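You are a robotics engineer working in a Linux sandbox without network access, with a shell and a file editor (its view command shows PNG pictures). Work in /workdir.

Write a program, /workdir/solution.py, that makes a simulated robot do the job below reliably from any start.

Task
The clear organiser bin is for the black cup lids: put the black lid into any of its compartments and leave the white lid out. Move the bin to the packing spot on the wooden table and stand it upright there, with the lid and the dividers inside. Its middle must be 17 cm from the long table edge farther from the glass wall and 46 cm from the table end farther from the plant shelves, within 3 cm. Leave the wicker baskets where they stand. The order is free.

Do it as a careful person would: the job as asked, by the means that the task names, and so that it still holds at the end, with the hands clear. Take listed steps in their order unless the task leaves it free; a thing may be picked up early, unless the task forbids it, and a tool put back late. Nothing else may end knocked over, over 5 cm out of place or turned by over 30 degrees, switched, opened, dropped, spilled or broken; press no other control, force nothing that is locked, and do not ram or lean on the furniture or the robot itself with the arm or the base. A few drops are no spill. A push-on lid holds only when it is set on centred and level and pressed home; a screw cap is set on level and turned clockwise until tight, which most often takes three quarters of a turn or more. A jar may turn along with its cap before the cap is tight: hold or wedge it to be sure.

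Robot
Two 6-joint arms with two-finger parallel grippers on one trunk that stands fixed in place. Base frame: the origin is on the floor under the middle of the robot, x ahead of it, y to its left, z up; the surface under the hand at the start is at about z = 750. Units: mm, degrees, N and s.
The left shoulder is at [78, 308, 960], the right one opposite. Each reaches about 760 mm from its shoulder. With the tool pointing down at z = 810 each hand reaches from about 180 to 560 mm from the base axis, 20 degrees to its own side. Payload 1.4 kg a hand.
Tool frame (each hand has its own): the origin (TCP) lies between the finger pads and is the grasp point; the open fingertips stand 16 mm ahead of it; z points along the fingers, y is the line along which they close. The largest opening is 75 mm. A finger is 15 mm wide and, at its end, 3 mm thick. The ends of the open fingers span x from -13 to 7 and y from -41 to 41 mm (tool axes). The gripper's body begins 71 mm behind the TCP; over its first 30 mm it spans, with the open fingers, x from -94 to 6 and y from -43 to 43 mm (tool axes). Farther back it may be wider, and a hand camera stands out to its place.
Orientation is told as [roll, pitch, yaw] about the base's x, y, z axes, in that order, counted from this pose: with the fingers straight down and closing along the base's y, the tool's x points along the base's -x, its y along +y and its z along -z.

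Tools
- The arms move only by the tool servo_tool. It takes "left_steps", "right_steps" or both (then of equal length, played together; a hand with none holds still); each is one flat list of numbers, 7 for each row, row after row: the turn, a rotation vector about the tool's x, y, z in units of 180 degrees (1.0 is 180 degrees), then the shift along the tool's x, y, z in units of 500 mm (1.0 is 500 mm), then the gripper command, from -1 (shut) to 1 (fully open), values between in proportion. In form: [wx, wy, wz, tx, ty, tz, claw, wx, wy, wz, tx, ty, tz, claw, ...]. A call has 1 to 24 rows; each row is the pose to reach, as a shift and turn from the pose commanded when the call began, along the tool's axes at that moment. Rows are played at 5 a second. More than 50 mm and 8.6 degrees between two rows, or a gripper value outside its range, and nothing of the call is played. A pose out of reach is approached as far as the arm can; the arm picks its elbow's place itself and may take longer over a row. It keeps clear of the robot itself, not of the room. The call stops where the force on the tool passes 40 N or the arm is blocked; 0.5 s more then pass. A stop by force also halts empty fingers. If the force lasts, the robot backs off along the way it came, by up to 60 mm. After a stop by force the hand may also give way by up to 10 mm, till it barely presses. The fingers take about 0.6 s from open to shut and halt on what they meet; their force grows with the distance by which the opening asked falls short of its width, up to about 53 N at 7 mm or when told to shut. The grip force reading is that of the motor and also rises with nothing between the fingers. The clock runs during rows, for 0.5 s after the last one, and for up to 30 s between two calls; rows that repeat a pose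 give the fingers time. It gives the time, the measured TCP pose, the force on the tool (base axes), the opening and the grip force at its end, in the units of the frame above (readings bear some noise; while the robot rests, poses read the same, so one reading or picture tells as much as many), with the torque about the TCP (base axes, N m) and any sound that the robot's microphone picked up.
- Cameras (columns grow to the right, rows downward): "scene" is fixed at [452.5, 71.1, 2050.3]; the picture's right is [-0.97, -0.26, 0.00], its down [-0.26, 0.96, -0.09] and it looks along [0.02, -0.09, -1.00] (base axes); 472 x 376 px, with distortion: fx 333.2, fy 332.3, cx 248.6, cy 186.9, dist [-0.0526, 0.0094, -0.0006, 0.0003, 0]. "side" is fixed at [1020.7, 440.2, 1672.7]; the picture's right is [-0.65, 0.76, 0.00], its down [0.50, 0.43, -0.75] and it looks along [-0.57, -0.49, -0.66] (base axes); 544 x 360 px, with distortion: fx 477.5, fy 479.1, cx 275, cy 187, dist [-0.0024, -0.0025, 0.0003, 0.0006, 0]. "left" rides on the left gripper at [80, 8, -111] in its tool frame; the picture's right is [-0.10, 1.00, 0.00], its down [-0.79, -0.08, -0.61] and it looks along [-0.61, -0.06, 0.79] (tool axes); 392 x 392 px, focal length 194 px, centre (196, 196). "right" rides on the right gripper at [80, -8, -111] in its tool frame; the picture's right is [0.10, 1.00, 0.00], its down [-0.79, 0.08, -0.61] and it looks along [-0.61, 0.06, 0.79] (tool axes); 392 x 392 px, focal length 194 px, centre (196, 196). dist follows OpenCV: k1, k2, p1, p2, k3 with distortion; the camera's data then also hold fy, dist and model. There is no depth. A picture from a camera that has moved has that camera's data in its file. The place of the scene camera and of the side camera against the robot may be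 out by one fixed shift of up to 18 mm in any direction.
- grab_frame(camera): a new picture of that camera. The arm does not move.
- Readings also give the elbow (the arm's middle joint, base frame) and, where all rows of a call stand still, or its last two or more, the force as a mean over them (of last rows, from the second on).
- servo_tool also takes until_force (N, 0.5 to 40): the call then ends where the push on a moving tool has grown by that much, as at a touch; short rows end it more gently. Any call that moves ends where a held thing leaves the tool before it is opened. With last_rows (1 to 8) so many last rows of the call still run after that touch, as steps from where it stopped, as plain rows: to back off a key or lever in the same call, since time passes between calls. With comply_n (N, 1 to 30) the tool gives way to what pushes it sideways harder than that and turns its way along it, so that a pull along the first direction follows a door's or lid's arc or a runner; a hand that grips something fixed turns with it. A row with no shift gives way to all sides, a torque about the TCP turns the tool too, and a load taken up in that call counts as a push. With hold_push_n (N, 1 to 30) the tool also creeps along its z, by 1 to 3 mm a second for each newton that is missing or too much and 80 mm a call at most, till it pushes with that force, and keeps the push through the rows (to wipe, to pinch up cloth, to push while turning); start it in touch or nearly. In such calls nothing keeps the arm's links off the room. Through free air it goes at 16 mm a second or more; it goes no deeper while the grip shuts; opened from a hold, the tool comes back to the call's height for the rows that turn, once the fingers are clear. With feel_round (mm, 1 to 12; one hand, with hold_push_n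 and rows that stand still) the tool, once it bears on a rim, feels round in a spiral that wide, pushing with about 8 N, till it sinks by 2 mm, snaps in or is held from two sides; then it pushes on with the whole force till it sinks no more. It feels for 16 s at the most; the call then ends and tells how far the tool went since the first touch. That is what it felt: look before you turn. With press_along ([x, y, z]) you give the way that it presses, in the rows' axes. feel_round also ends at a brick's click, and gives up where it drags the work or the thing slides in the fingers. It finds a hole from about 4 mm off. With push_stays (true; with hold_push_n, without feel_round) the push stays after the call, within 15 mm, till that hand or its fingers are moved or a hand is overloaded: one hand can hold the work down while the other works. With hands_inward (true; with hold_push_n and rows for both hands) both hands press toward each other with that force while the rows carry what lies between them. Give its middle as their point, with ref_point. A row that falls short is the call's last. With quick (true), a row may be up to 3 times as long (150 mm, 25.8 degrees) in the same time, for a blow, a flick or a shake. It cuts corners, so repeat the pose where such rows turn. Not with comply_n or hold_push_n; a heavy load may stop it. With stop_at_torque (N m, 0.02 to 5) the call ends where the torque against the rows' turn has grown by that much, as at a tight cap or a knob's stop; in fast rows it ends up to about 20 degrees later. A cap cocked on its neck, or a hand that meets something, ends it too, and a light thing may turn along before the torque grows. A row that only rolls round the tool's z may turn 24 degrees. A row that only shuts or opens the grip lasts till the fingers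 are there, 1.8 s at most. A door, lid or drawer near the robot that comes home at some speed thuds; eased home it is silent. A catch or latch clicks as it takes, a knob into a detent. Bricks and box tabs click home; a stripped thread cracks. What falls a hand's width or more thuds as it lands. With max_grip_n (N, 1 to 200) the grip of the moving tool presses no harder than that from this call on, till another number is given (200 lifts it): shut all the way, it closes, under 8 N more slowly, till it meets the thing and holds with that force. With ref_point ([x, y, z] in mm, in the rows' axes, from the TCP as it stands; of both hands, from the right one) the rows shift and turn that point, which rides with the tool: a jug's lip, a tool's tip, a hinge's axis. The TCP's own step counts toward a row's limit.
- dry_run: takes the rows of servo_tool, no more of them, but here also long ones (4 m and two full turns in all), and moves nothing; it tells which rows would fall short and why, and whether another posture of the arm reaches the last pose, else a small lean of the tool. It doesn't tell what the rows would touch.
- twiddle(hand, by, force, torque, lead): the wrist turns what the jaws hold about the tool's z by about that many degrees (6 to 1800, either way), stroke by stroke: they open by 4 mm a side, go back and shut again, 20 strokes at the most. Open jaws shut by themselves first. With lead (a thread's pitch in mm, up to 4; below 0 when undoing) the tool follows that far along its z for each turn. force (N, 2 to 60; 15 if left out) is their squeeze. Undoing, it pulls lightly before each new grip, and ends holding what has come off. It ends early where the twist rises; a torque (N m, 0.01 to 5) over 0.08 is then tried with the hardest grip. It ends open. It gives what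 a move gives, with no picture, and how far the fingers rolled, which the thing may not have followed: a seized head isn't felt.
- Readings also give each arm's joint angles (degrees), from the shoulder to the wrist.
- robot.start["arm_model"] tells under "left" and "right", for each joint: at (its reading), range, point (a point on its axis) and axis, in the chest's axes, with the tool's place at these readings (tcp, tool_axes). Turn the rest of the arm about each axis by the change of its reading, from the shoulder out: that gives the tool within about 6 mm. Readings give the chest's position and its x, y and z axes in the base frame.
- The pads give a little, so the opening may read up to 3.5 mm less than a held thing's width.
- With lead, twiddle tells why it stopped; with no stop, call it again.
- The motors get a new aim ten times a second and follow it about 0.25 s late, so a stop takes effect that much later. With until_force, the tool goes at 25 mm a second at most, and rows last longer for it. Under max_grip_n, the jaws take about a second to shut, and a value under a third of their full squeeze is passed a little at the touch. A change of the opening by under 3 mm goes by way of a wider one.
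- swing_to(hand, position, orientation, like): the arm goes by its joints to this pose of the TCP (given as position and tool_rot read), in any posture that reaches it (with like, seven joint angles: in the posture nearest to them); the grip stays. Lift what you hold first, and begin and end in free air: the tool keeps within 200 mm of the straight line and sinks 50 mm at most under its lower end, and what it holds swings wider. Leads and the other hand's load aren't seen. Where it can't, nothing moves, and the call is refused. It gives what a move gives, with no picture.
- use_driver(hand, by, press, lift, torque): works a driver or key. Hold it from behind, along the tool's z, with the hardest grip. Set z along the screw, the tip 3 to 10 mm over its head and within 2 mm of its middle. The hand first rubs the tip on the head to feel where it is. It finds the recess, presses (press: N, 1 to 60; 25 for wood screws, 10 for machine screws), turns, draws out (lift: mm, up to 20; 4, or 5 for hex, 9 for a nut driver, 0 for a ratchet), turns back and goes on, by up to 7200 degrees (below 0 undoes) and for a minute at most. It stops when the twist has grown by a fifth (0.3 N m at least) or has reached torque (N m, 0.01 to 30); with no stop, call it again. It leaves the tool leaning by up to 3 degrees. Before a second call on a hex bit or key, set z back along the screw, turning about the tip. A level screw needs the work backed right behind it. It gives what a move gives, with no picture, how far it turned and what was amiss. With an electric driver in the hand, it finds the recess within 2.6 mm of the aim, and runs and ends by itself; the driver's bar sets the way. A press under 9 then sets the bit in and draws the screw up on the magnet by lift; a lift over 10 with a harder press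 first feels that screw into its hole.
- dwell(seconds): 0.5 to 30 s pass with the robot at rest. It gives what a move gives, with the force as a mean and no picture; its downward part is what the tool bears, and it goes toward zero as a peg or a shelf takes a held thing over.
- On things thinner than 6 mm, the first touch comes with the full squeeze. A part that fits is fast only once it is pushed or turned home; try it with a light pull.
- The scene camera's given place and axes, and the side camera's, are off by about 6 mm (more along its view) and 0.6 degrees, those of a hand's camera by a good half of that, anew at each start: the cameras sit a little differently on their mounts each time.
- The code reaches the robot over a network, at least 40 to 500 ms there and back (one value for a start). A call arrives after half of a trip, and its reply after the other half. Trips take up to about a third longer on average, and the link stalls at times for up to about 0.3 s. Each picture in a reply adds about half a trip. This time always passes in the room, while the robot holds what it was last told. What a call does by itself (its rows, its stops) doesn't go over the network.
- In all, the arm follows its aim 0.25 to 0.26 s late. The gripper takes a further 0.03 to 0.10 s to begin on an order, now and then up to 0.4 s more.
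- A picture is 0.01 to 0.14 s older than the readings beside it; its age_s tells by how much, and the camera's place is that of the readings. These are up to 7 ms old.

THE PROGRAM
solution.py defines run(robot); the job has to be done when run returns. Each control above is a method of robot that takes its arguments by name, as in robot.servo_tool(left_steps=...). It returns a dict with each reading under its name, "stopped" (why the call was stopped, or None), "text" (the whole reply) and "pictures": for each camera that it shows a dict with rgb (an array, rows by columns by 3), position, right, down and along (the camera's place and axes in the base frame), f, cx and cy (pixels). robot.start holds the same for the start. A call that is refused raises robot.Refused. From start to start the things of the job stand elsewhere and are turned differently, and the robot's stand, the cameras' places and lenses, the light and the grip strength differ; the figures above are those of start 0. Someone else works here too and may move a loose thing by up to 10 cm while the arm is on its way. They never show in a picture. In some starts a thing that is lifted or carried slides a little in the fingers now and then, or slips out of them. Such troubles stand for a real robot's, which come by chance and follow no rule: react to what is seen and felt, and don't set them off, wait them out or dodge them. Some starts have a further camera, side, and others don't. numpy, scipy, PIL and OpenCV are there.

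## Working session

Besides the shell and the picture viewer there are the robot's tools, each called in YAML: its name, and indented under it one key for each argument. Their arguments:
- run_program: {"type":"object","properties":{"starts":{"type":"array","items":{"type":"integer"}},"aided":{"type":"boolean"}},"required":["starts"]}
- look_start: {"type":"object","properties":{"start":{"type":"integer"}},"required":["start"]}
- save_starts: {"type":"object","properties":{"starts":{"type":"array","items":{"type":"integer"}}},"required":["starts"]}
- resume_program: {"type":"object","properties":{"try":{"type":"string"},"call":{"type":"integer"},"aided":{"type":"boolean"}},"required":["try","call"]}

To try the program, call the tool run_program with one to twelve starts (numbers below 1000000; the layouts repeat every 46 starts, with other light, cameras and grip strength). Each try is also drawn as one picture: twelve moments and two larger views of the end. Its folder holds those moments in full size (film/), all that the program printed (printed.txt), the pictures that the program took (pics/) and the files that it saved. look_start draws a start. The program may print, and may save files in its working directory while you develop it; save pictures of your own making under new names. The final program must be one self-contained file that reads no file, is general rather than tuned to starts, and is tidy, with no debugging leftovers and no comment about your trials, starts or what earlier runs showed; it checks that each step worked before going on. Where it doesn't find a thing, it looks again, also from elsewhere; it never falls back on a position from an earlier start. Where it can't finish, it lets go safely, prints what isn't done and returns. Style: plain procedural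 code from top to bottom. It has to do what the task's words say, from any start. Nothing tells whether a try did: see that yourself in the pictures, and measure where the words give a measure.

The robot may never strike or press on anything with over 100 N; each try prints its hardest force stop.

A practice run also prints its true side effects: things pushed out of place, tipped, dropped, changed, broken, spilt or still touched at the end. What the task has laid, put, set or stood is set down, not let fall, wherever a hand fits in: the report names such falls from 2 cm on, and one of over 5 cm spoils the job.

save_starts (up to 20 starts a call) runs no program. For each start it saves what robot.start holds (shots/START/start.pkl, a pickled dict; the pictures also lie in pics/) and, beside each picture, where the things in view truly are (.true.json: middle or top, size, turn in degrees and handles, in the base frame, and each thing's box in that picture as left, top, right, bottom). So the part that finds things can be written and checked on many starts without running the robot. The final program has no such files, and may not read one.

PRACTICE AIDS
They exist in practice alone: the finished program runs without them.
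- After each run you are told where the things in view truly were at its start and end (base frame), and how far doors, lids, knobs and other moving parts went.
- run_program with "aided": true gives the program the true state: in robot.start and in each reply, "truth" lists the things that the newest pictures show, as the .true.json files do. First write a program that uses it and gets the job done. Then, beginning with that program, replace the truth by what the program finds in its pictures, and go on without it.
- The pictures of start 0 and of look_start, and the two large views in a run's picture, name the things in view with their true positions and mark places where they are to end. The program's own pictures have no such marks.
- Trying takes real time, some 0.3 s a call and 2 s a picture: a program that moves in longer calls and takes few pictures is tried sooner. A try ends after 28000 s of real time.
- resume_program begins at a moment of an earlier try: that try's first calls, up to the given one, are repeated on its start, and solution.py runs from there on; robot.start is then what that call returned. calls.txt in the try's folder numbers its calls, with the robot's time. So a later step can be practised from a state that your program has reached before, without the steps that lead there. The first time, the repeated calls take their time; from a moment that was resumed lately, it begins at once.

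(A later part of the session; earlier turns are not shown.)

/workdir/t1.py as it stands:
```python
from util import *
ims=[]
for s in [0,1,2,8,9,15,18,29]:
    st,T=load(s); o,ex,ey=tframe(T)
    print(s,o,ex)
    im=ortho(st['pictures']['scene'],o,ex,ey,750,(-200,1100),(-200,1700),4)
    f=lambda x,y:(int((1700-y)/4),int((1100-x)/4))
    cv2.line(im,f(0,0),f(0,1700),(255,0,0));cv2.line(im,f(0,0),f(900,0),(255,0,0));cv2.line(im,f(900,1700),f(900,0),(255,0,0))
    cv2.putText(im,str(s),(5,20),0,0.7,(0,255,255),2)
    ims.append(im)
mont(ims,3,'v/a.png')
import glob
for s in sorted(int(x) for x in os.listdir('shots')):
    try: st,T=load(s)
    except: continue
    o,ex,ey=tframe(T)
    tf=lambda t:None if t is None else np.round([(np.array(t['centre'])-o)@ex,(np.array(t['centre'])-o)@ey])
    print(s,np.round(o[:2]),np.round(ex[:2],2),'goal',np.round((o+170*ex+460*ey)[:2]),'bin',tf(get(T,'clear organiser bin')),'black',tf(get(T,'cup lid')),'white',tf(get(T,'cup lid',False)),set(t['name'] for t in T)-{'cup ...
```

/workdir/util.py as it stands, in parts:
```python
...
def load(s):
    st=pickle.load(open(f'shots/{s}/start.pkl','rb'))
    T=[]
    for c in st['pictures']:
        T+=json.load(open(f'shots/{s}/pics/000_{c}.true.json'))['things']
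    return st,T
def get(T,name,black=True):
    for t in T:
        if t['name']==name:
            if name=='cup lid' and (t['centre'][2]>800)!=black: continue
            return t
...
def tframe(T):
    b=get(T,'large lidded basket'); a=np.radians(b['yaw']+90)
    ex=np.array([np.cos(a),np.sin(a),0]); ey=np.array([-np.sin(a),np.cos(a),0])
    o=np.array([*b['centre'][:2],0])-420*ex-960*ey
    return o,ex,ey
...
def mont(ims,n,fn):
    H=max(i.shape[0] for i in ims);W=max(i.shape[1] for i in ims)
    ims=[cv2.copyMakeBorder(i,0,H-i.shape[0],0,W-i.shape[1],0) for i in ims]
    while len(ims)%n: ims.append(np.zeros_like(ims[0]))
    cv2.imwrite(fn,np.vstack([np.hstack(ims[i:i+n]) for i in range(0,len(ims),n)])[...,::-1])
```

View /workdir/v/a.png

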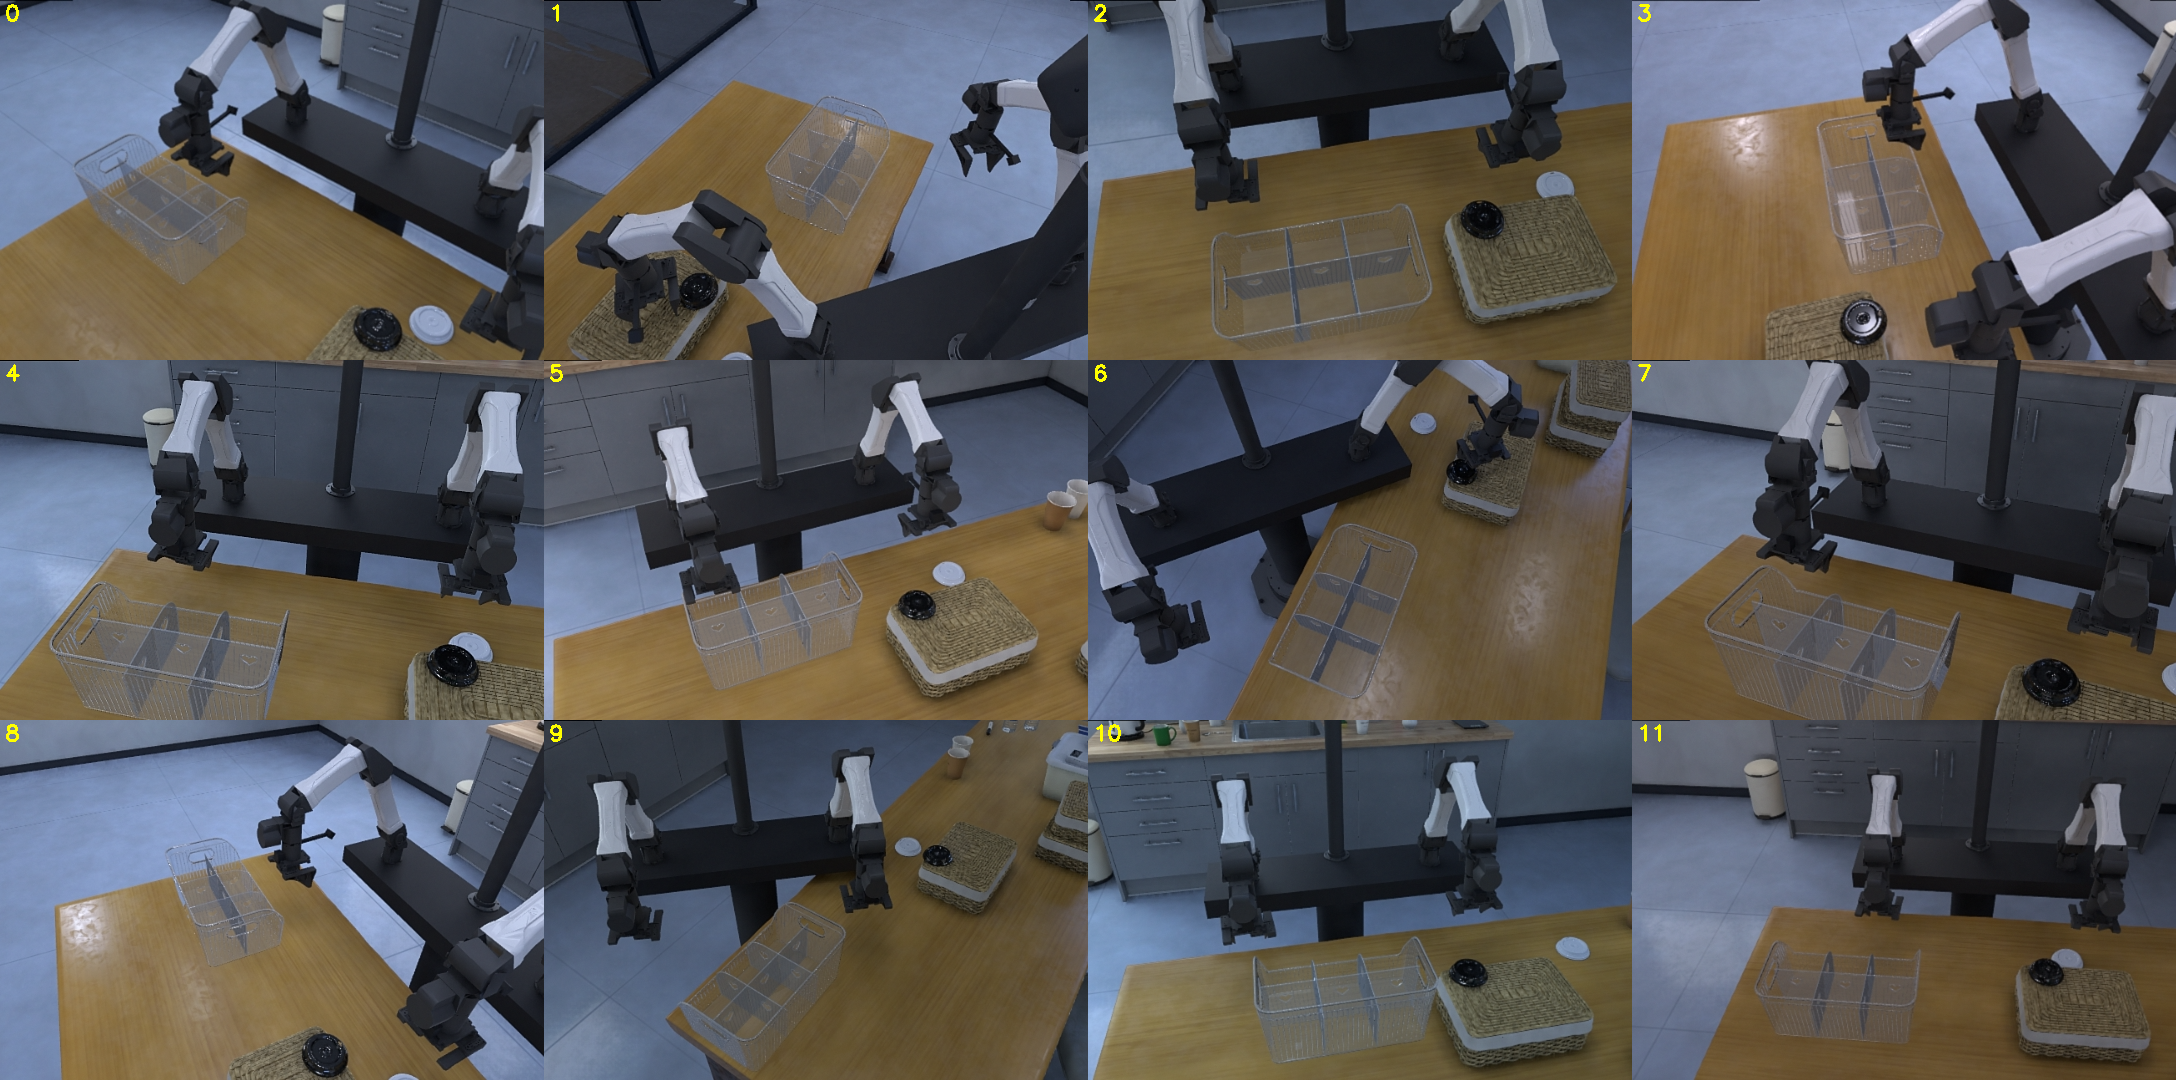

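```bash
cd /workdir; sed -i "s/b=get(T,'large lidded basket'); a=/b=get(T,'cup lid'); a=/; s/-420\*ex-960\*ey/-340*ex-880*ey/" util.py; python3 t1.py
```

```text
0 [ 180. -610.    0.] [1. 0. 0.]
1 [ 664.83766184 -339.67027305    0.        ] [0.70710678 0.70710678 0.        ]
2 [ 230. -660.    0.] [1. 0. 0.]
8 [ 280. -660.    0.] [1. 0. 0.]
9 [ 593.83766184 -268.67027305    0.        ] [0.70710678 0.70710678 0.        ]
15 [ 280. -660.    0.] [1. 0. 0.]
18 [ 280. -710.    0.] [1. 0. 0.]
29 [ 558.83766184 -303.67027305    0.        ] [0.70710678 0.70710678 0.        ]
0 [ 180. -610.] [1. 0.] goal [ 350. -150.] bin [368. 269.] black [340. 880.] white [190. 941.] set()
1 [ 665. -340.] [0.71 0.71] goal [460. 106.] bin [247. 341.] black [340. 880.] white [190. 975.] set()
2 [ 230. -660.] [1. 0.] goal [ 400. -200.] bin [390. 520.] black [340. 880.] white [ 239. 1130.] set()
3 [ 280. -710.] [1. 0.] goal [ 450. -250.] bin [244. 533.] black [340. 880.] white [ 190. 1267.] set()
4 [ 230. -610.] [1. 0.] goal [ 400. -150.] bin [399. 367.] black [340. 880.] white [190. 953.] set()
5 [ 280. -710.] [1. 0.] goal [ 450. -250.] bin [212. 541.] black [340. 880.] white [ 190. 1093.] set()
6 [ 630. -305.] [0.71 0.71] goal [425. 141.] bin [183. 352.] black [340. 880.] white [ 152. 1130.] set()
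7 [ 180. -660.] [1. 0.] goal [ 350. -200.] bin [370. 510.] black [340. 880.] white [ 150. 1130.] set()
8 [ 280. -660.] [1. 0.] goal [ 450. -200.] bin [362. 299.] black [340. 880.] white [190. 988.] set()
9 [ 594. -269.] [0.71 0.71] goal [389. 177.] bin [191. 200.] black [340. 880.] white None set()
10 [ 280. -660.] [1. 0.] goal [ 450. -200.] bin [323. 571.] black [340. 880.] white [ 190. 1277.] set()
11 [ 230. -710.] [1. 0.] goal [ 400. -250.] bin [418. 342.] black [340. 880.] white [190. 980.] set()
12 [ 180. -660.] [1. 0.] goal [ 350. -200.] bin [415. 535.] black [340. 880.] white [ 190. 1226.] set()
13 [ 280. -610.] [1. 0.] goal [ 450. -150.] bin [258. 510.] black [340. 880.] white [ 154. 1130.] set()
14 [ 230. -710.] [1. 0.] goal [ 400. -250.] bin [378. 440.] black [340. 880.] white [ 190. 1223.] set()
15 [ 280. -660.] [1. 0.] goal [ 450. -200.] bin [248. 285.] black [340. 880.] white [190. 943.] set()
16 [ 230. -710.] [1. 0.] goal [ 400. -250.] bin [373. 308.] black [340. 880.] white [ 190. 1091.] set()
17 [ 280. -660.] [1. 0.] goal [ 450. -200.] bin [173. 383.] black [340. 880.] white [190. 994.] set()
18 [ 280. -710.] [1. 0.] goal [ 450. -250.] bin [295. 341.] black [340. 880.] white [190. 975.] set()
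19 [ 230. -660.] [1. 0.] goal [ 400. -200.] bin [325. 319.] black [340. 880.] white [ 222. 1130.] set()
20 [ 180. -710.] [1. 0.] goal [ 350. -250.] bin [325. 500.] black [340. 880.] white [ 190. 1081.] set()
21 [ 180. -710.] [1. 0.] goal [ 350. -250.] bin [393. 320.] black [340. 880.] white [ 190. 1097.] set()
22 [ 230. -710.] [1. 0.] goal [ 400. -250.] bin [339. 430.] black [340. 880.] white [ 190. 1048.] set()
23 [ 230. -610.] [1. 0.] goal [ 400. -150.] bin [340. 316.] black [340. 880.] white [190. 975.] set()
24 [ 180. -660.] [1. 0.] goal [ 350. -200.] bin [375. 507.] black [340. 880.] white [ 190. 1192.] set()
25 [ 230. -710.] [1. 0.] goal [ 400. -250.] bin [278. 384.] black [340. 880.] white [ 190. 1050.] set()
26 [ 280. -660.] [1. 0.] goal [ 450. -200.] bin [288. 524.] black [340. 880.] white [ 190. 1261.] set()
27 [ 280. -660.] [1. 0.] goal [ 450. -200.] bin [379. 479.] black [340. 880.] white [ 190. 1077.] set()
28 [ 280. -710.] [1. 0.] goal [ 450. -250.] bin [352. 508.] black [340. 880.] white [ 190. 1202.] set()
29 [ 559. -304.] [0.71 0.71] goal [354. 142.] bin [244. 227.] black [340. 880.] white [189. 944.] set()
30 [ 280. -660.] [1. 0.] goal [ 450. -200.] bin [426. 389.] black [340. 880.] white [ 190. 1092.] set()
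31 [ 230. -710.] [1. 0.] goal [ 400. -250.] bin [345. 279.] black [340. 880.] white [ 190. 1009.] set()
32 [ 629. -375.] [0.71 0.71] goal [424.  71.] bin [289. 413.] black [340. 880.] white [ 190. 1000.] set()
33 [ 230. -660.] [1. 0.] goal [ 400. -200.] bin [346. 183.] black [340. 880.] white [190. 947.] set()
34 [ 280. -660.] [1. 0.] goal [ 450. -200.] bin [280. 145.] black [340. 880.] white [190. 947.] set()
35 [ 180. -660.] [1. 0.] goal [ 350. -200.] bin [338. 416.] black [340. 880.] white [190. 970.] set()
36 [ 230. -610.] [1. 0.] goal [ 400. -150.] bin [223. 373.] black [340. 880.] white [ 190. 1072.] set()
37 [ 180. -610.] [1. 0.] goal [ 350. -150.] bin [318. 290.] black [340. 880.] white [190. 945.] set()
39 [ 230. -660.] [1. 0.] goal [ 400. -200.] bin [335. 511.] black [340. 880.] white [ 190. 1233.] set()
```

View /workdir/v/a.png

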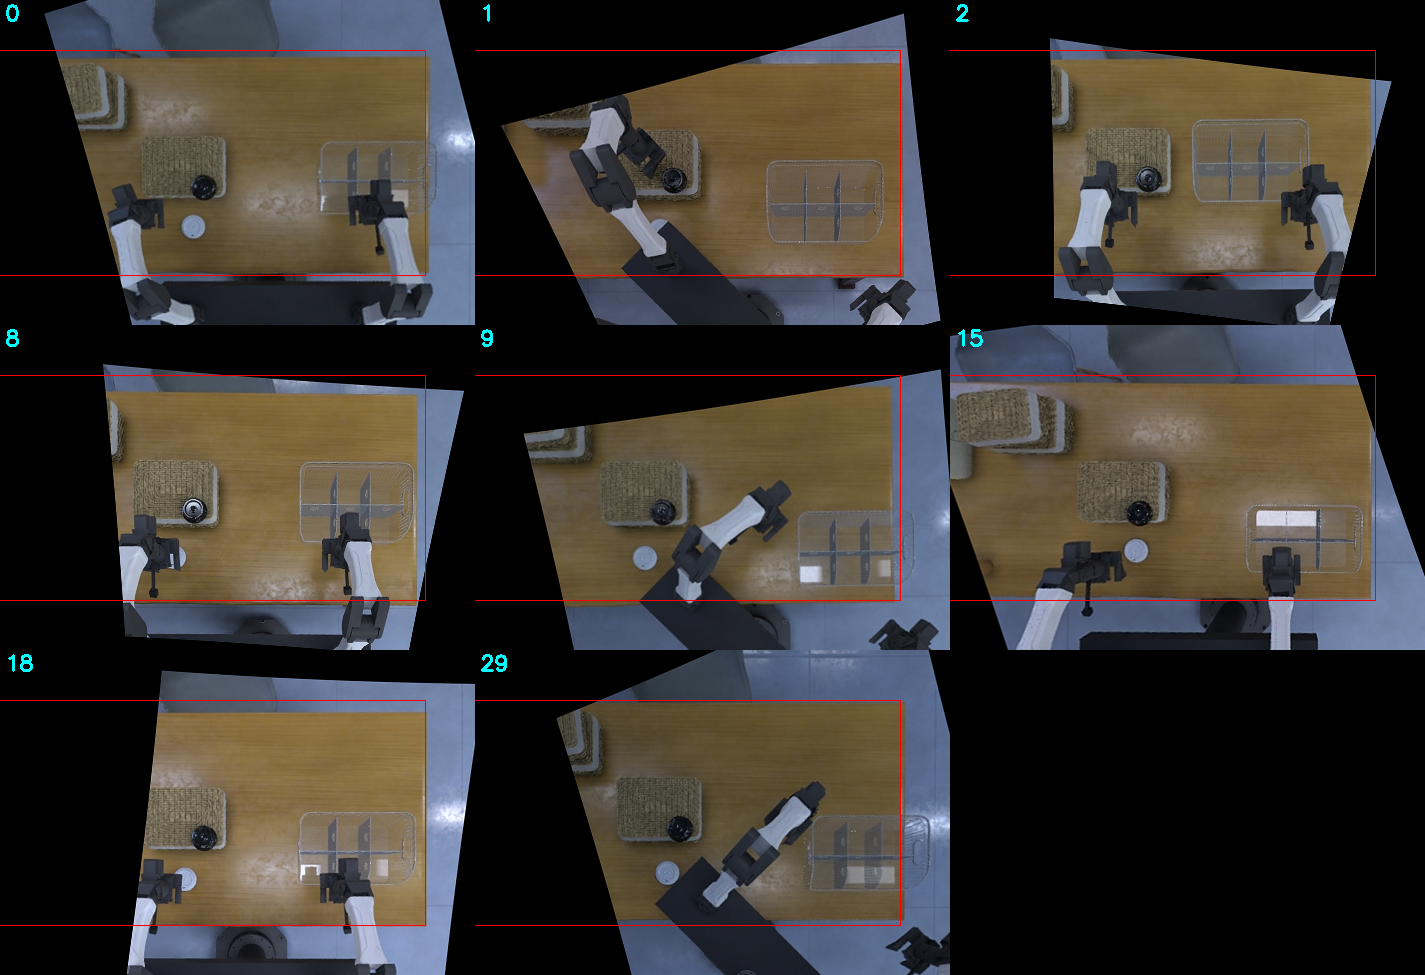

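```bash
cd /workdir; cat > lib0.py <<'E'
import numpy as np, cv2, time, pickle
from scipy.spatial.transform import Rotation as Rot
R0 = np.diag([-1.0, 1.0, -1.0])
def rpy_to_R(rpy): return Rot.from_euler('xyz', rpy, degrees=True).as_matrix() @ R0
def R_to_rpy(R): return Rot.from_matrix(R @ R0).as_euler('xyz', degrees=True)
def Rz(a): return Rot.from_euler('z', a, degrees=True).as_matrix()
def Ry(a): return Rot.from_euler('y', a, degrees=True).as_matrix()
def Rx(a): return Rot.from_euler('x', a, degrees=True).as_matrix()
def tool(az, pitch, roll=0):
    """fingers point along azimuth az, pitch degrees below level, rolled about z"""
    return Rz(az) @ Ry(pitch - 90) @ R0 @ Rz(roll)
J = [0, 1, 3, 4, 5, 6]
def fk(model, q, chest=(0, 0, 960.)):
    R = np.eye(3); t = np.array(chest, float); pts = []; axs = []
    for k, i in enumerate(J):
        a = np.array(model['axis'][i]); a = a / np.linalg.norm(a); p = np.array(model['point'][i])
        pts.append(R @ p + t); axs.append(R @ a)
        Ri = cv2.Rodrigues(a * np.radians(q[k] - model['at'][i]))[0]
        t = t + R @ (p - Ri @ p); R = R @ Ri
    return R @ np.array(model['tcp']) + t, R @ np.array(model['tool_axes']).T, np.array(pts), np.array(axs)
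def ik(model, p, Rt, q0, n=40):
    q = np.array(q0, float); rg = np.array(model['range'])[J]
    for _ in range(n):
        c, R, pts, axs = fk(model, q)
        e = np.r_[p - c, 200 * Rot.from_matrix(Rt @ R.T).as_rotvec()]
        if np.linalg.norm(e) < 0.3: break
        Jm = np.vstack([np.cross(axs, c - pts).T, 200 * axs.T])
        d = np.degrees(np.linalg.solve(Jm.T @ Jm + 100 * np.eye(6), Jm.T @ e))
        d *= min(1, 20 / np.abs(d).max())
        q = np.clip(q + d, rg[:, 0], rg[:, 1])
    margin = np.minimum(q - rg[:, 0], rg[:, 1] - q).min()
    return q, np.linalg.norm(e), margin
class S: pass
def init(robot):
    S.robot = robot; S.r = robot.start; S.grip = {'left': 1.0, 'right': 1.0}; S.n = 0
def pose(h): return np.array(S.r[h + '_position']), rpy_to_R(S.r[h + '_tool_rot'])
def rows_for(h, way, speed=40, turn=7.5, grip=None):
    p0, Ra = pose(h); rows = []; p, R = p0, Ra
    g = S.grip[h] if grip is None else grip
    for pt, Rt in way:
        pt = np.array(pt, float)
        rv = Rot.from_matrix(R.T @ Rt).as_rotvec()
        n = int(max(1, np.ceil(np.linalg.norm(pt - p) / speed), np.ceil(np.degrees(np.linalg.norm(rv)) / turn)))
        for k in range(1, n + 1):
            Rk = R @ Rot.from_rotvec(rv * k / n).as_matrix(); pk = p + (pt - p) * k / n
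            rows.append((pk, Rk))
        p, R = pt, Rt
    return rows
def move(h, p, R, grip=None, speed=40, turn=7.5, hold=0, say=True, **kw):
    if grip is not None: S.grip[h] = grip
    rows = rows_for(h, [(p, R)], speed, turn); rows += [rows[-1]] * hold
    p0, Ra = pose(h)
    for i in range(0, len(rows), 24):
        flat = []
        for pk, Rk in rows[i:i + 24]:
            flat += [*(Rot.from_matrix(Ra.T @ Rk).as_rotvec() / np.pi), *(Ra.T @ (pk - p0) / 500), S.grip[h]]
        p0, Ra = pk, Rk
        t = time.time()
        S.r = S.robot.servo_tool(**{h + '_steps': [float(x) for x in flat]}, **kw); S.n += 1
        if S.r['stopped']: break
    if say:
        c, Rc = pose(h)
        print(S.n, h, 'to', np.round(p), 'err', np.round(c - p, 1), np.round(np.degrees(Rot.from_matrix(Rc @ R.T).as_rotvec()), 1), 'F', S.r[h + '_wrist_force'], 'open', S.r[h + '_opening'], S.r[h + '_grasp_force'], 'q', S.r[h + '_joint angles'], S.r['stopped'], list(S.r.get('pictures', {})), round(time.time() - t, 1))
    return S.r
def grab(cam, name=None):
    r = S.robot.grab_frame(camera=cam); S.n += 1
    if name: pickle.dump(r, open(name + '.pkl', 'wb'))
    return r
def truth(name, r=None):
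    return [t for t in (r or S.r).get('truth', []) if t['name'] == name]
E
cat > t2.py <<'E'
from util import *; from lib0 import *
st,T=load(0); m=st['arm_model']['left']
q0=np.array(m['at'])[J]
for lid,th in [((520,270),0),((520,170),0),((570,220),0),((620,170),0),((620,270),0),((283,523),45),((212,594),45),((247,488),45),((177,559),45)]:
    print(lid,th)
    ex=Rz(th)[:,0]
    g=np.array([*lid,862.])-45*ex
    for daz in [-90,-60,-45,-30,0,30,45,60,90]:
        out=[]
        for roll in (90,-90):
            best=None
            for pitch in range(0,91,5):
                R=tool(th+daz,pitch,roll)
                q,e,mg=ik(m,g,R,q0,60)
                if e<1 and mg>2: best=(pitch,np.round(q).astype(int).tolist());break
            out.append(best)
        print('   ',daz,out)
E
python3 t2.py
```

```text
(520, 270) 0
    -90 [None, (30, [-14, 64, 54, 84, 33, -26])]
    -60 [(5, [-17, 43, 142, -73, 14, -111]), (0, [-20, 57, 118, -86, 10, 90])]
    -45 [(10, [-12, 39, 151, -82, 35, -105]), (5, [-20, 48, 132, -78, 26, 80])]
    -30 [(15, [-3, 34, 156, -82, 58, -99]), (10, [-17, 41, 143, -80, 44, 79])]
    0 [(15, [16, 35, 154, -83, 106, -86]), (20, [-3, 28, 155, -74, 87, 89])]
    30 [(5, [27, 48, 137, -85, 147, -82]), (15, [16, 33, 154, -75, 134, 105])]
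    45 [(5, [28, 48, 125, -67, 163, -74]), (10, [23, 37, 146, -68, 156, 113])]
    60 [(5, [28, 49, 102, 5, 175, -23]), None]
    90 [(45, [18, 62, 49, 86, 132, 24]), None]
(520, 170) 0
    -90 [None, (10, [-4, 66, 63, 73, 11, -23])]
    -60 [(10, [2, 40, 146, -77, 33, -106]), (5, [-5, 50, 126, -74, 25, 79])]
    -45 [(15, [10, 34, 151, -78, 56, -100]), (10, [-3, 43, 137, -75, 43, 79])]
    -30 [(15, [19, 35, 153, -83, 79, -93]), (15, [2, 36, 146, -75, 63, 82])]
    0 [(10, [35, 42, 143, -83, 124, -83]), (15, [19, 35, 153, -82, 108, 95])]
    30 [(5, [41, 50, 122, -68, 160, -76]), (10, [35, 39, 143, -70, 153, 110])]
    45 [(0, [40, 60, 108, -78, 175, -89]), None]
    60 [(15, [38, 70, 53, 85, 163, 28]), None]
    90 [(70, [22, 62, 40, 86, 108, 23]), None]
(570, 220) 0
    -90 [None, (35, [-6, 72, 34, 83, 35, -11])]
    -60 [(5, [-7, 48, 133, -78, 24, -102]), (0, [-12, 60, 109, -79, 18, 90])]
    -45 [(10, [-1, 42, 140, -78, 45, -100]), (5, [-10, 51, 123, -75, 35, 83])]
    -30 [(10, [7, 42, 144, -85, 67, -94]), (5, [-7, 49, 132, -86, 53, 86])]
    0 [(10, [22, 43, 139, -81, 112, -86]), (15, [7, 37, 144, -76, 96, 92])]
    30 [(0, [30, 58, 117, -85, 150, -90]), (10, [22, 42, 139, -74, 141, 103])]
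    45 [(0, [31, 62, 105, -76, 166, -90]), (5, [28, 47, 130, -71, 162, 106])]
    60 [(5, [30, 67, 63, 53, 175, 3]), None]
    90 [None, None]
(620, 170) 0
    -90 [None, None]
    -60 [(0, [1, 57, 118, -86, 31, -90]), (0, [-4, 65, 96, -70, 26, 90])]
    -45 [(5, [7, 51, 127, -81, 52, -94]), (0, [-2, 60, 109, -79, 42, 90])]
    -30 [(5, [14, 51, 129, -84, 74, -91]), (5, [1, 53, 120, -77, 61, 87])]
    0 [(5, [26, 53, 121, -78, 116, -88]), (5, [14, 51, 129, -84, 104, 91])]
    30 [(0, [33, 64, 97, -72, 153, -90]), (5, [27, 52, 121, -74, 146, 98])]
    45 [(0, [33, 70, 82, -62, 168, -90]), (0, [31, 60, 110, -80, 166, 90])]
    60 [None, None]
    90 [None, None]
(620, 270) 0
    -90 [None, None]
    -60 [(0, [-13, 58, 116, -84, 17, -90]), (0, [-16, 67, 90, -67, 14, 90])]
    -45 [(5, [-9, 50, 126, -78, 37, -97]), (0, [-15, 62, 104, -76, 30, 90])]
    -30 [(5, [-2, 50, 131, -85, 58, -93]), (0, [-13, 58, 116, -84, 47, 90])]
    0 [(5, [12, 50, 130, -85, 102, -89]), (10, [-2, 45, 132, -77, 88, 90])]
    30 [(0, [21, 60, 111, -81, 141, -90]), (5, [12, 50, 130, -83, 132, 94])]
    45 [(0, [23, 64, 98, -72, 158, -90]), (5, [18, 51, 123, -73, 152, 100])]
    60 [(0, [23, 70, 82, -62, 173, -90]), (0, [21, 60, 111, -80, 171, 90])]
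    90 [None, None]
(283, 523) 45
    -90 [None, (20, [-71, 49, 96, 85, 33, -55])]
    -60 [None, (5, [-81, 46, 117, 67, 8, -51])]
    -45 [None, (5, [-84, 35, 157, -63, 8, 51])]
    -30 [(70, [-42, -13, 148, 28, 81, -116]), (15, [-83, 25, 168, -68, 27, 58])]
    0 [(40, [-28, -21, 173, -21, 103, -79]), (40, [-62, -20, 173, -21, 77, 79])]
    30 [(15, [-7, 25, 168, -68, 153, -58]), (70, [-48, -13, 148, 28, 99, 116])]
    45 [(5, [-6, 35, 157, -62, 172, -51]), None]
    60 [(5, [-9, 47, 117, 67, 172, 51]), (0, [-6, 55, 132, 83, 171, -90])]
    90 [(20, [-19, 49, 96, 85, 147, 55]), (15, [-10, 45, 116, 85, 142, -110])]
(212, 594) 45
    -90 [None, (40, [-81, 45, 86, 84, 52, -48])]
    -60 [None, (15, [-94, 50, 98, 82, 24, -53])]
    -45 [None, (5, [-98, 52, 107, 80, 10, -59])]
    -30 [None, (5, [-101, 33, 147, -38, 6, 38])]
    0 [(40, [-67, -19, 172, -21, 74, -104]), (20, [-97, 20, 171, -71, 42, 67])]
    30 [(35, [-43, -6, 170, -34, 116, -70]), (40, [-73, -17, 172, -25, 91, 91])]
    45 [(15, [-32, 29, 169, -82, 145, -67]), (40, [-61, -19, 171, -19, 112, 110])]
    60 [(10, [-29, 31, 158, -64, 163, -56]), None]
    90 [(10, [-34, 48, 106, 74, 165, 49]), (5, [-29, 48, 125, 79, 163, -107])]
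(247, 488) 45
    -90 [None, (20, [-76, 43, 109, 82, 36, -60])]
    -60 [None, (5, [-88, 48, 124, 78, 14, -70])]
    -45 [None, (5, [-93, 33, 144, 33, 6, -30])]
    -30 [(70, [-42, -28, 156, 34, 81, -115]), (15, [-94, 14, 173, -42, 18, 36])]
    0 [(50, [-24, -40, 171, 11, 103, -74]), (50, [-67, -40, 171, 11, 76, 73])]
    30 [(20, [2, 5, 171, -28, 156, -33]), (70, [-49, -28, 156, 34, 99, 115])]
    45 [(5, [3, 32, 145, 31, 174, 28]), None]
    60 [(5, [-2, 48, 124, 77, 166, 70]), (0, [6, 54, 140, 75, 159, -90])]
    90 [(20, [-15, 43, 109, 82, 144, 60]), (10, [-2, 47, 124, 85, 136, -101])]
(177, 559) 45
    -90 [None, (35, [-87, 43, 96, 85, 52, -57])]
    -60 [None, (15, [-101, 48, 105, 85, 29, -62])]
    -45 [None, (10, [-106, 46, 115, 76, 19, -59])]
    -30 [None, (5, [-111, 42, 128, 59, 8, -49])]
    0 [(50, [-71, -37, 170, 10, 73, -111]), (30, [-107, -6, 170, -24, 40, 47])]
    30 [(45, [-46, -28, 171, -4, 110, -69]), (50, [-84, -33, 169, 4, 84, 83])]
    45 [(35, [-35, -13, 170, -17, 132, -51]), (50, [-71, -37, 170, 8, 102, 105])]
    60 [(10, [-25, 27, 168, -60, 166, -46]), None]
    90 [(5, [-31, 51, 115, 84, 165, 71]), (0, [-25, 55, 133, 82, 160, -90])]
```

```bash
cd /workdir; cat > mk.sh <<'E'
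#!/bin/bash
cat lib0.py "$1" > solution.py
E
chmod +x mk.sh; cat > e1.py <<'E'
def run(robot):
    init(robot)
    print(robot.start.keys())
    move('left', [384, 457, 1000], tool(0, 90))
    print(S.r['text']); print(S.r.keys())
    move('right', [330, -300, 1020], tool(0, 90))
    move('left', [520, 270, 980], tool(0, 90))
    r = grab('left', 'a'); print(r['text']); print(r.keys())
    move('left', [545, 270, 910], tool(0, 90))
    grab('left', 'b')
    move('left', [470, 270, 930], tool(0, 53))
    grab('left', 'c')
    move('left', [420, 270, 930], tool(0, 53, 90))
    move('left', [430, 270, 880], tool(0, 45, 90))
    grab('left', 'd')
    move('left', [455, 270, 870], tool(0, 35, 90))
    grab('left', 'e')
    grab('scene', 'f'); grab('side', 'g')
    move('right', [480, -341, 1020], tool(0, 80))
    grab('right', 'h')
    move('right', [400, -341, 960], tool(0, 50))
    grab('right', 'i')
E
./mk.sh e1.py
```

```text
(no output)
```

run_program:
  starts: [0]
  aided: true

```text
start 0: the program ran to its end; ended at 19 s after 19 calls; force stops 0; side effects: none; picture: runs/004_start0/film.png
truly, at the start (base frame, mm): cup lid middle [520.0, 270.0, 863.0], turned -90.0 degrees; clear organiser bin middle [548.0, -341.0, 838.0], turned -90.0 degrees; wooden table top [620.0, 100.0, 750.0], turned -90.0 degrees; long divider middle [543.0, -341.0, 818.0], turned -90.0 degrees; short divider middle [546.0, -281.0, 818.0], turned 0.0 degrees; cup lid middle [370.0, 331.0, 759.0], turned -90.0 degrees; short divider middle [546.0, -401.0, 818.0], turned 0.0 degrees; large basket lid middle [600.0, 350.0, 849.0], turned -90.0 degrees; large lidded basket middle [600.0, 350.0, 797.0], turned -90.0 degrees
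truly, at the end (base frame, mm): cup lid middle [520.0, 270.0, 863.0], turned -90.0 degrees; clear organiser bin middle [548.0, -341.0, 838.0], turned -90.0 degrees; wooden table top [620.0, 100.0, 750.0], turned -90.0 degrees; cup lid middle [370.0, 331.0, 759.0], turned -90.0 degrees; large basket lid middle [600.0, 350.0, 849.0], turned -90.0 degrees; large lidded basket middle [600.0, 350.0, 797.0], turned -90.0 degrees; long divider middle [543.0, -341.0, 818.0], turned -90.0 degrees; short divider middle [546.0, -281.0, 818.0], turned 0.0 degrees; short divider middle [546.0, -401.0, 818.0], turned 0.0 degrees
]
left_opening: 75.2
left_grasp_force: 0.0
left_joint angles: [-23.0, 29.9, 0.0, 63.0, 87.5, 90.0, -22.7]
left_elbow: [200.4, 361.1, 1191.2]
right_position: [397.5, -299.1, 884.3]
right_tool_rot: [-0.4, -0.1, 0.6]
right_wrist_force: [-0.7, -0.1, 0.1]
right_wrist_torque: [-0.01, 0.03, 0.0]
right_opening: 75.0
right_grasp_force: 0.0
right_joint angles: [0.3, 26.8, 0.0, 93.3, 59.8, 90.4, -0.3]
right_elbow: [201.8, -298.6, 1195.0]
left joints allow a turn about the tool's z of: [90.0, 0.0]
chest position: [0.2, -0.1, 960.1]
chest axes: [[1.0, 0.0, 0.0], [0.0, 1.0, 0.0], [0.0, 0.0, 1.0]]
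dict_keys(['stopped', 'text', 'time', 'left_position', 'left_tool_rot', 'left_wrist_force', 'left_wrist_torque', 'left_opening', 'left_grasp_force', 'left_joint angles', 'left_elbow', 'right_position', 'right_tool_rot', 'right_wrist_force', 'right_wrist_torque', 'right_opening', 'right_grasp_force', 'right_joint angles', 'right_elbow', "left joints allow a turn about the tool's z of", 'chest position', 'chest axes', 'truth', 'pictures'])
2 right to [ 330 -300 1020] err [ 1.7 -0.3 -3. ] [-0.3  0.7  0.4] F [-0.3, 1.5, -1.8] open 75.0 0.1 q [0.2, 10.7, 0.0, 84.6, 85.4, 90.4, -0.2] None [] 1.1
3 left to [520 270 980] err [-117.8  154.1   18.8] [ 0.2 -0.6 -0.2] F [-5.4, -1.6, -2.4] open 75.2 0.0 q [-17.8, 31.2, 0.0, 60.3, 87.9, 90.0, -18.0] None [] 0.8
taken
dict_keys(['stopped', 'text', 'taken', 'truth', 'pictures'])
5 left to [545 270 910] err [-64.   72.2  39.6] [-0.2 -0.9 -0.2] F [-5.0, 0.3, -1.2] open 75.2 0.0 q [-5.2, 48.3, 0.0, 42.9, 88.0, 89.7, -5.5] None [] 1.5
7 left to [470 270 930] err [ 3.7  1.  -4.8] [ 0.1  0.9 -0.1] F [5.6, -0.3, 1.2] open 75.2 0.1 q [4.7, 10.4, 0.0, 110.5, 23.1, 92.8, 3.7] None [] 1.8
9 left to [420 270 930] err [-1.8  0.6 -1. ] [ 0.1 -0.1  0.6] F [4.1, -0.4, 0.9] open 75.2 0.0 q [16.1, -5.5, 0.0, 132.9, 16.7, 100.1, -76.6] None [] 3.1
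10 left to [430 270 880] err [ 0.4 -1.4  4.5] [-0.6 -0.5 -0.1] F [-0.1, 0.9, 2.9] open 75.2 0.0 q [16.4, 0.8, 0.0, 145.2, -10.4, 101.1, -78.0] None [] 1.7
12 left to [455 270 870] err [-0.2 -0.6  0.8] [ 0.2 -0.  -0.3] F [0.1, -1.3, -0.4] open 75.2 0.0 q [16.1, 10.7, 0.0, 149.3, -34.0, 103.0, -81.0] None [] 1.2
16 right to [ 480 -341 1020] err [-21.    4.9   5.2] [-0.1  0.2 -0.4] F [-7.6, 2.2, -4.7] open 75.0 0.0 q [-4.9, 34.0, 0.0, 48.6, 87.6, 89.3, -4.5] None [] 1.5
18 right to [ 400 -341  960] err [ 0.5  0.9 -4. ] [0.2 0.6 0. ] F [5.7, -0.6, 2.5] open 75.0 0.0 q [-8.6, -9.1, 0.0, 124.5, 25.6, 84.4, -6.6] None [] 1.9
```

```bash
cd /workdir; ls -R runs/004_start0 | head -50; head -30 runs/004_start0/printed.txt | cut -c1-250; cat runs/004_start0/calls.txt | cut -c1-200 | head; cat > show.py <<'E'
import sys,glob
from util import *
d=sys.argv[1]; sc=float(sys.argv[2]); n=int(sys.argv[3])
fs=sorted(glob.glob(d+'/pics/*.png'))
if len(sys.argv)>4: fs=[f for f in fs if any(k in os.path.basename(f) for k in sys.argv[4:])]
ims=[]
for f in fs:
    im=cv2.imread(f)[...,::-1]; im=cv2.resize(im,None,fx=sc,fy=sc,interpolation=cv2.INTER_CUBIC)
    cv2.putText(im,os.path.basename(f)[:-4],(5,18),0,0.55,(255,255,0),1); ims.append(im)
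mont(ims,n,'v/a.png'); print(len(ims))
E
python3 show.py runs/004_start0 1.3 3
```

```text
runs/004_start0:
a.pkl
b.pkl
c.pkl
calls.txt
d.pkl
e.pkl
f.pkl
film
film.png
g.pkl
h.pkl
i.pkl
pics
printed.txt
solution.py

runs/004_start0/film:
00_0s.png
01_0s.png
02_6s.png
03_6s.png
04_6s.png
05_12s.png
06_12s.png
07_15s.png
08_15s.png
09_15s.png
10_19s.png
11_19s.png

runs/004_start0/pics:
000_left.json
000_left.png
000_right.json
000_right.png
000_scene.json
000_scene.png
000_side.json
000_side.png
004_left.json
004_left.png
007_left.json
007_left.png
009_left.json
009_left.png
013_left.json
013_left.png
015_left.json
015_left.png
dict_keys(['stopped', 'text', 'time', 'left_position', 'left_tool_rot', 'left_wrist_force', 'left_wrist_torque', 'left_opening', 'left_grasp_force', 'left_joint angles', 'left_elbow', 'right_position', 'right_tool_rot', 'right_wrist_force', 'right_wr
1 left to [ 384  457 1000] err [-1.9 -2.1 -3.9] [-0.2  0.4  0.2] F [-3.5, -1.8, -2.9] open 75.2 0.0 q [-23.0, 29.9, 0.0, 63.0, 87.5, 90.0, -22.7] None [] 1.1
time: 1.4
left_position: [382.1, 454.9, 996.1]
left_tool_rot: [-0.2, 0.4, 0.2]
left_wrist_force: [-3.5, -1.8, -2.9]
left_wrist_torque: [0.01, -0.05, 0.07]
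left_opening: 75.2
left_grasp_force: 0.0
left_joint angles: [-23.0, 29.9, 0.0, 63.0, 87.5, 90.0, -22.7]
left_elbow: [200.4, 361.1, 1191.2]
right_position: [397.5, -299.1, 884.3]
right_tool_rot: [-0.4, -0.1, 0.6]
right_wrist_force: [-0.7, -0.1, 0.1]
right_wrist_torque: [-0.01, 0.03, 0.0]
right_opening: 75.0
right_grasp_force: 0.0
right_joint angles: [0.3, 26.8, 0.0, 93.3, 59.8, 90.4, -0.3]
right_elbow: [201.8, -298.6, 1195.0]
left joints allow a turn about the tool's z of: [90.0, 0.0]
chest position: [0.2, -0.1, 960.1]
chest axes: [[1.0, 0.0, 0.0], [0.0, 1.0, 0.0], [0.0, 0.0, 1.0]]
dict_keys(['stopped', 'text', 'time', 'left_position', 'left_tool_rot', 'left_wrist_force', 'left_wrist_torque', 'left_opening', 'left_grasp_force', 'left_joint angles', 'left_elbow', 'right_position', 'right_tool_rot', 'right_wrist_force', 'right_wr
2 right to [ 330 -300 1020] err [ 1.7 -0.3 -3. ] [-0.3  0.7  0.4] F [-0.3, 1.5, -1.8] open 75.0 0.1 q [0.2, 10.7, 0.0, 84.6, 85.4, 90.4, -0.2] None [] 1.1
3 left to [520 270 980] err [-117.8  154.1   18.8] [ 0.2 -0.6 -0.2] F [-5.4, -1.6, -2.4] open 75.2 0.0 q [-17.8, 31.2, 0.0, 60.3, 87.9, 90.0, -18.0] None [] 0.8
taken
dict_keys(['stopped', 'text', 'taken', 'truth', 'pictures'])
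5 left to [545 270 910] err [-64.   72.2  39.6] [-0.2 -0.9 -0.2] F [-5.0, 0.3, -1.2] open 75.2 0.0 q [-5.2, 48.3, 0.0, 42.9, 88.0, 89.7, -5.5] None [] 1.5
7 left to [470 270 930] err [ 3.7  1.  -4.8] [ 0.1  0.9 -0.1] F [5.6, -0.3, 1.2] open 75.2 0.1 q [4.7, 10.4, 0.0, 110.5, 23.1, 92.8, 3.7] None [] 1.8
9 left to [420 270 930] err [-1.8  0.6 -1. ] [ 0.1 -0.1  0.6] F [4.1, -0.4, 0.9] open 75.2 0.0 q [16.1, -5.5, 0.0, 132.9, 16.7, 100.1, -76.6] None [] 3.1
1 1.4 s servo_tool
2 2.9 s servo_tool
3 4.0 s servo_tool
4 4.3 s grab_frame
5 6.0 s servo_tool
6 6.2 s grab_frame
7 8.1 s servo_tool
8 8.3 s grab_frame
9 11.5 s servo_tool
10 12.7 s servo_tool
13
```

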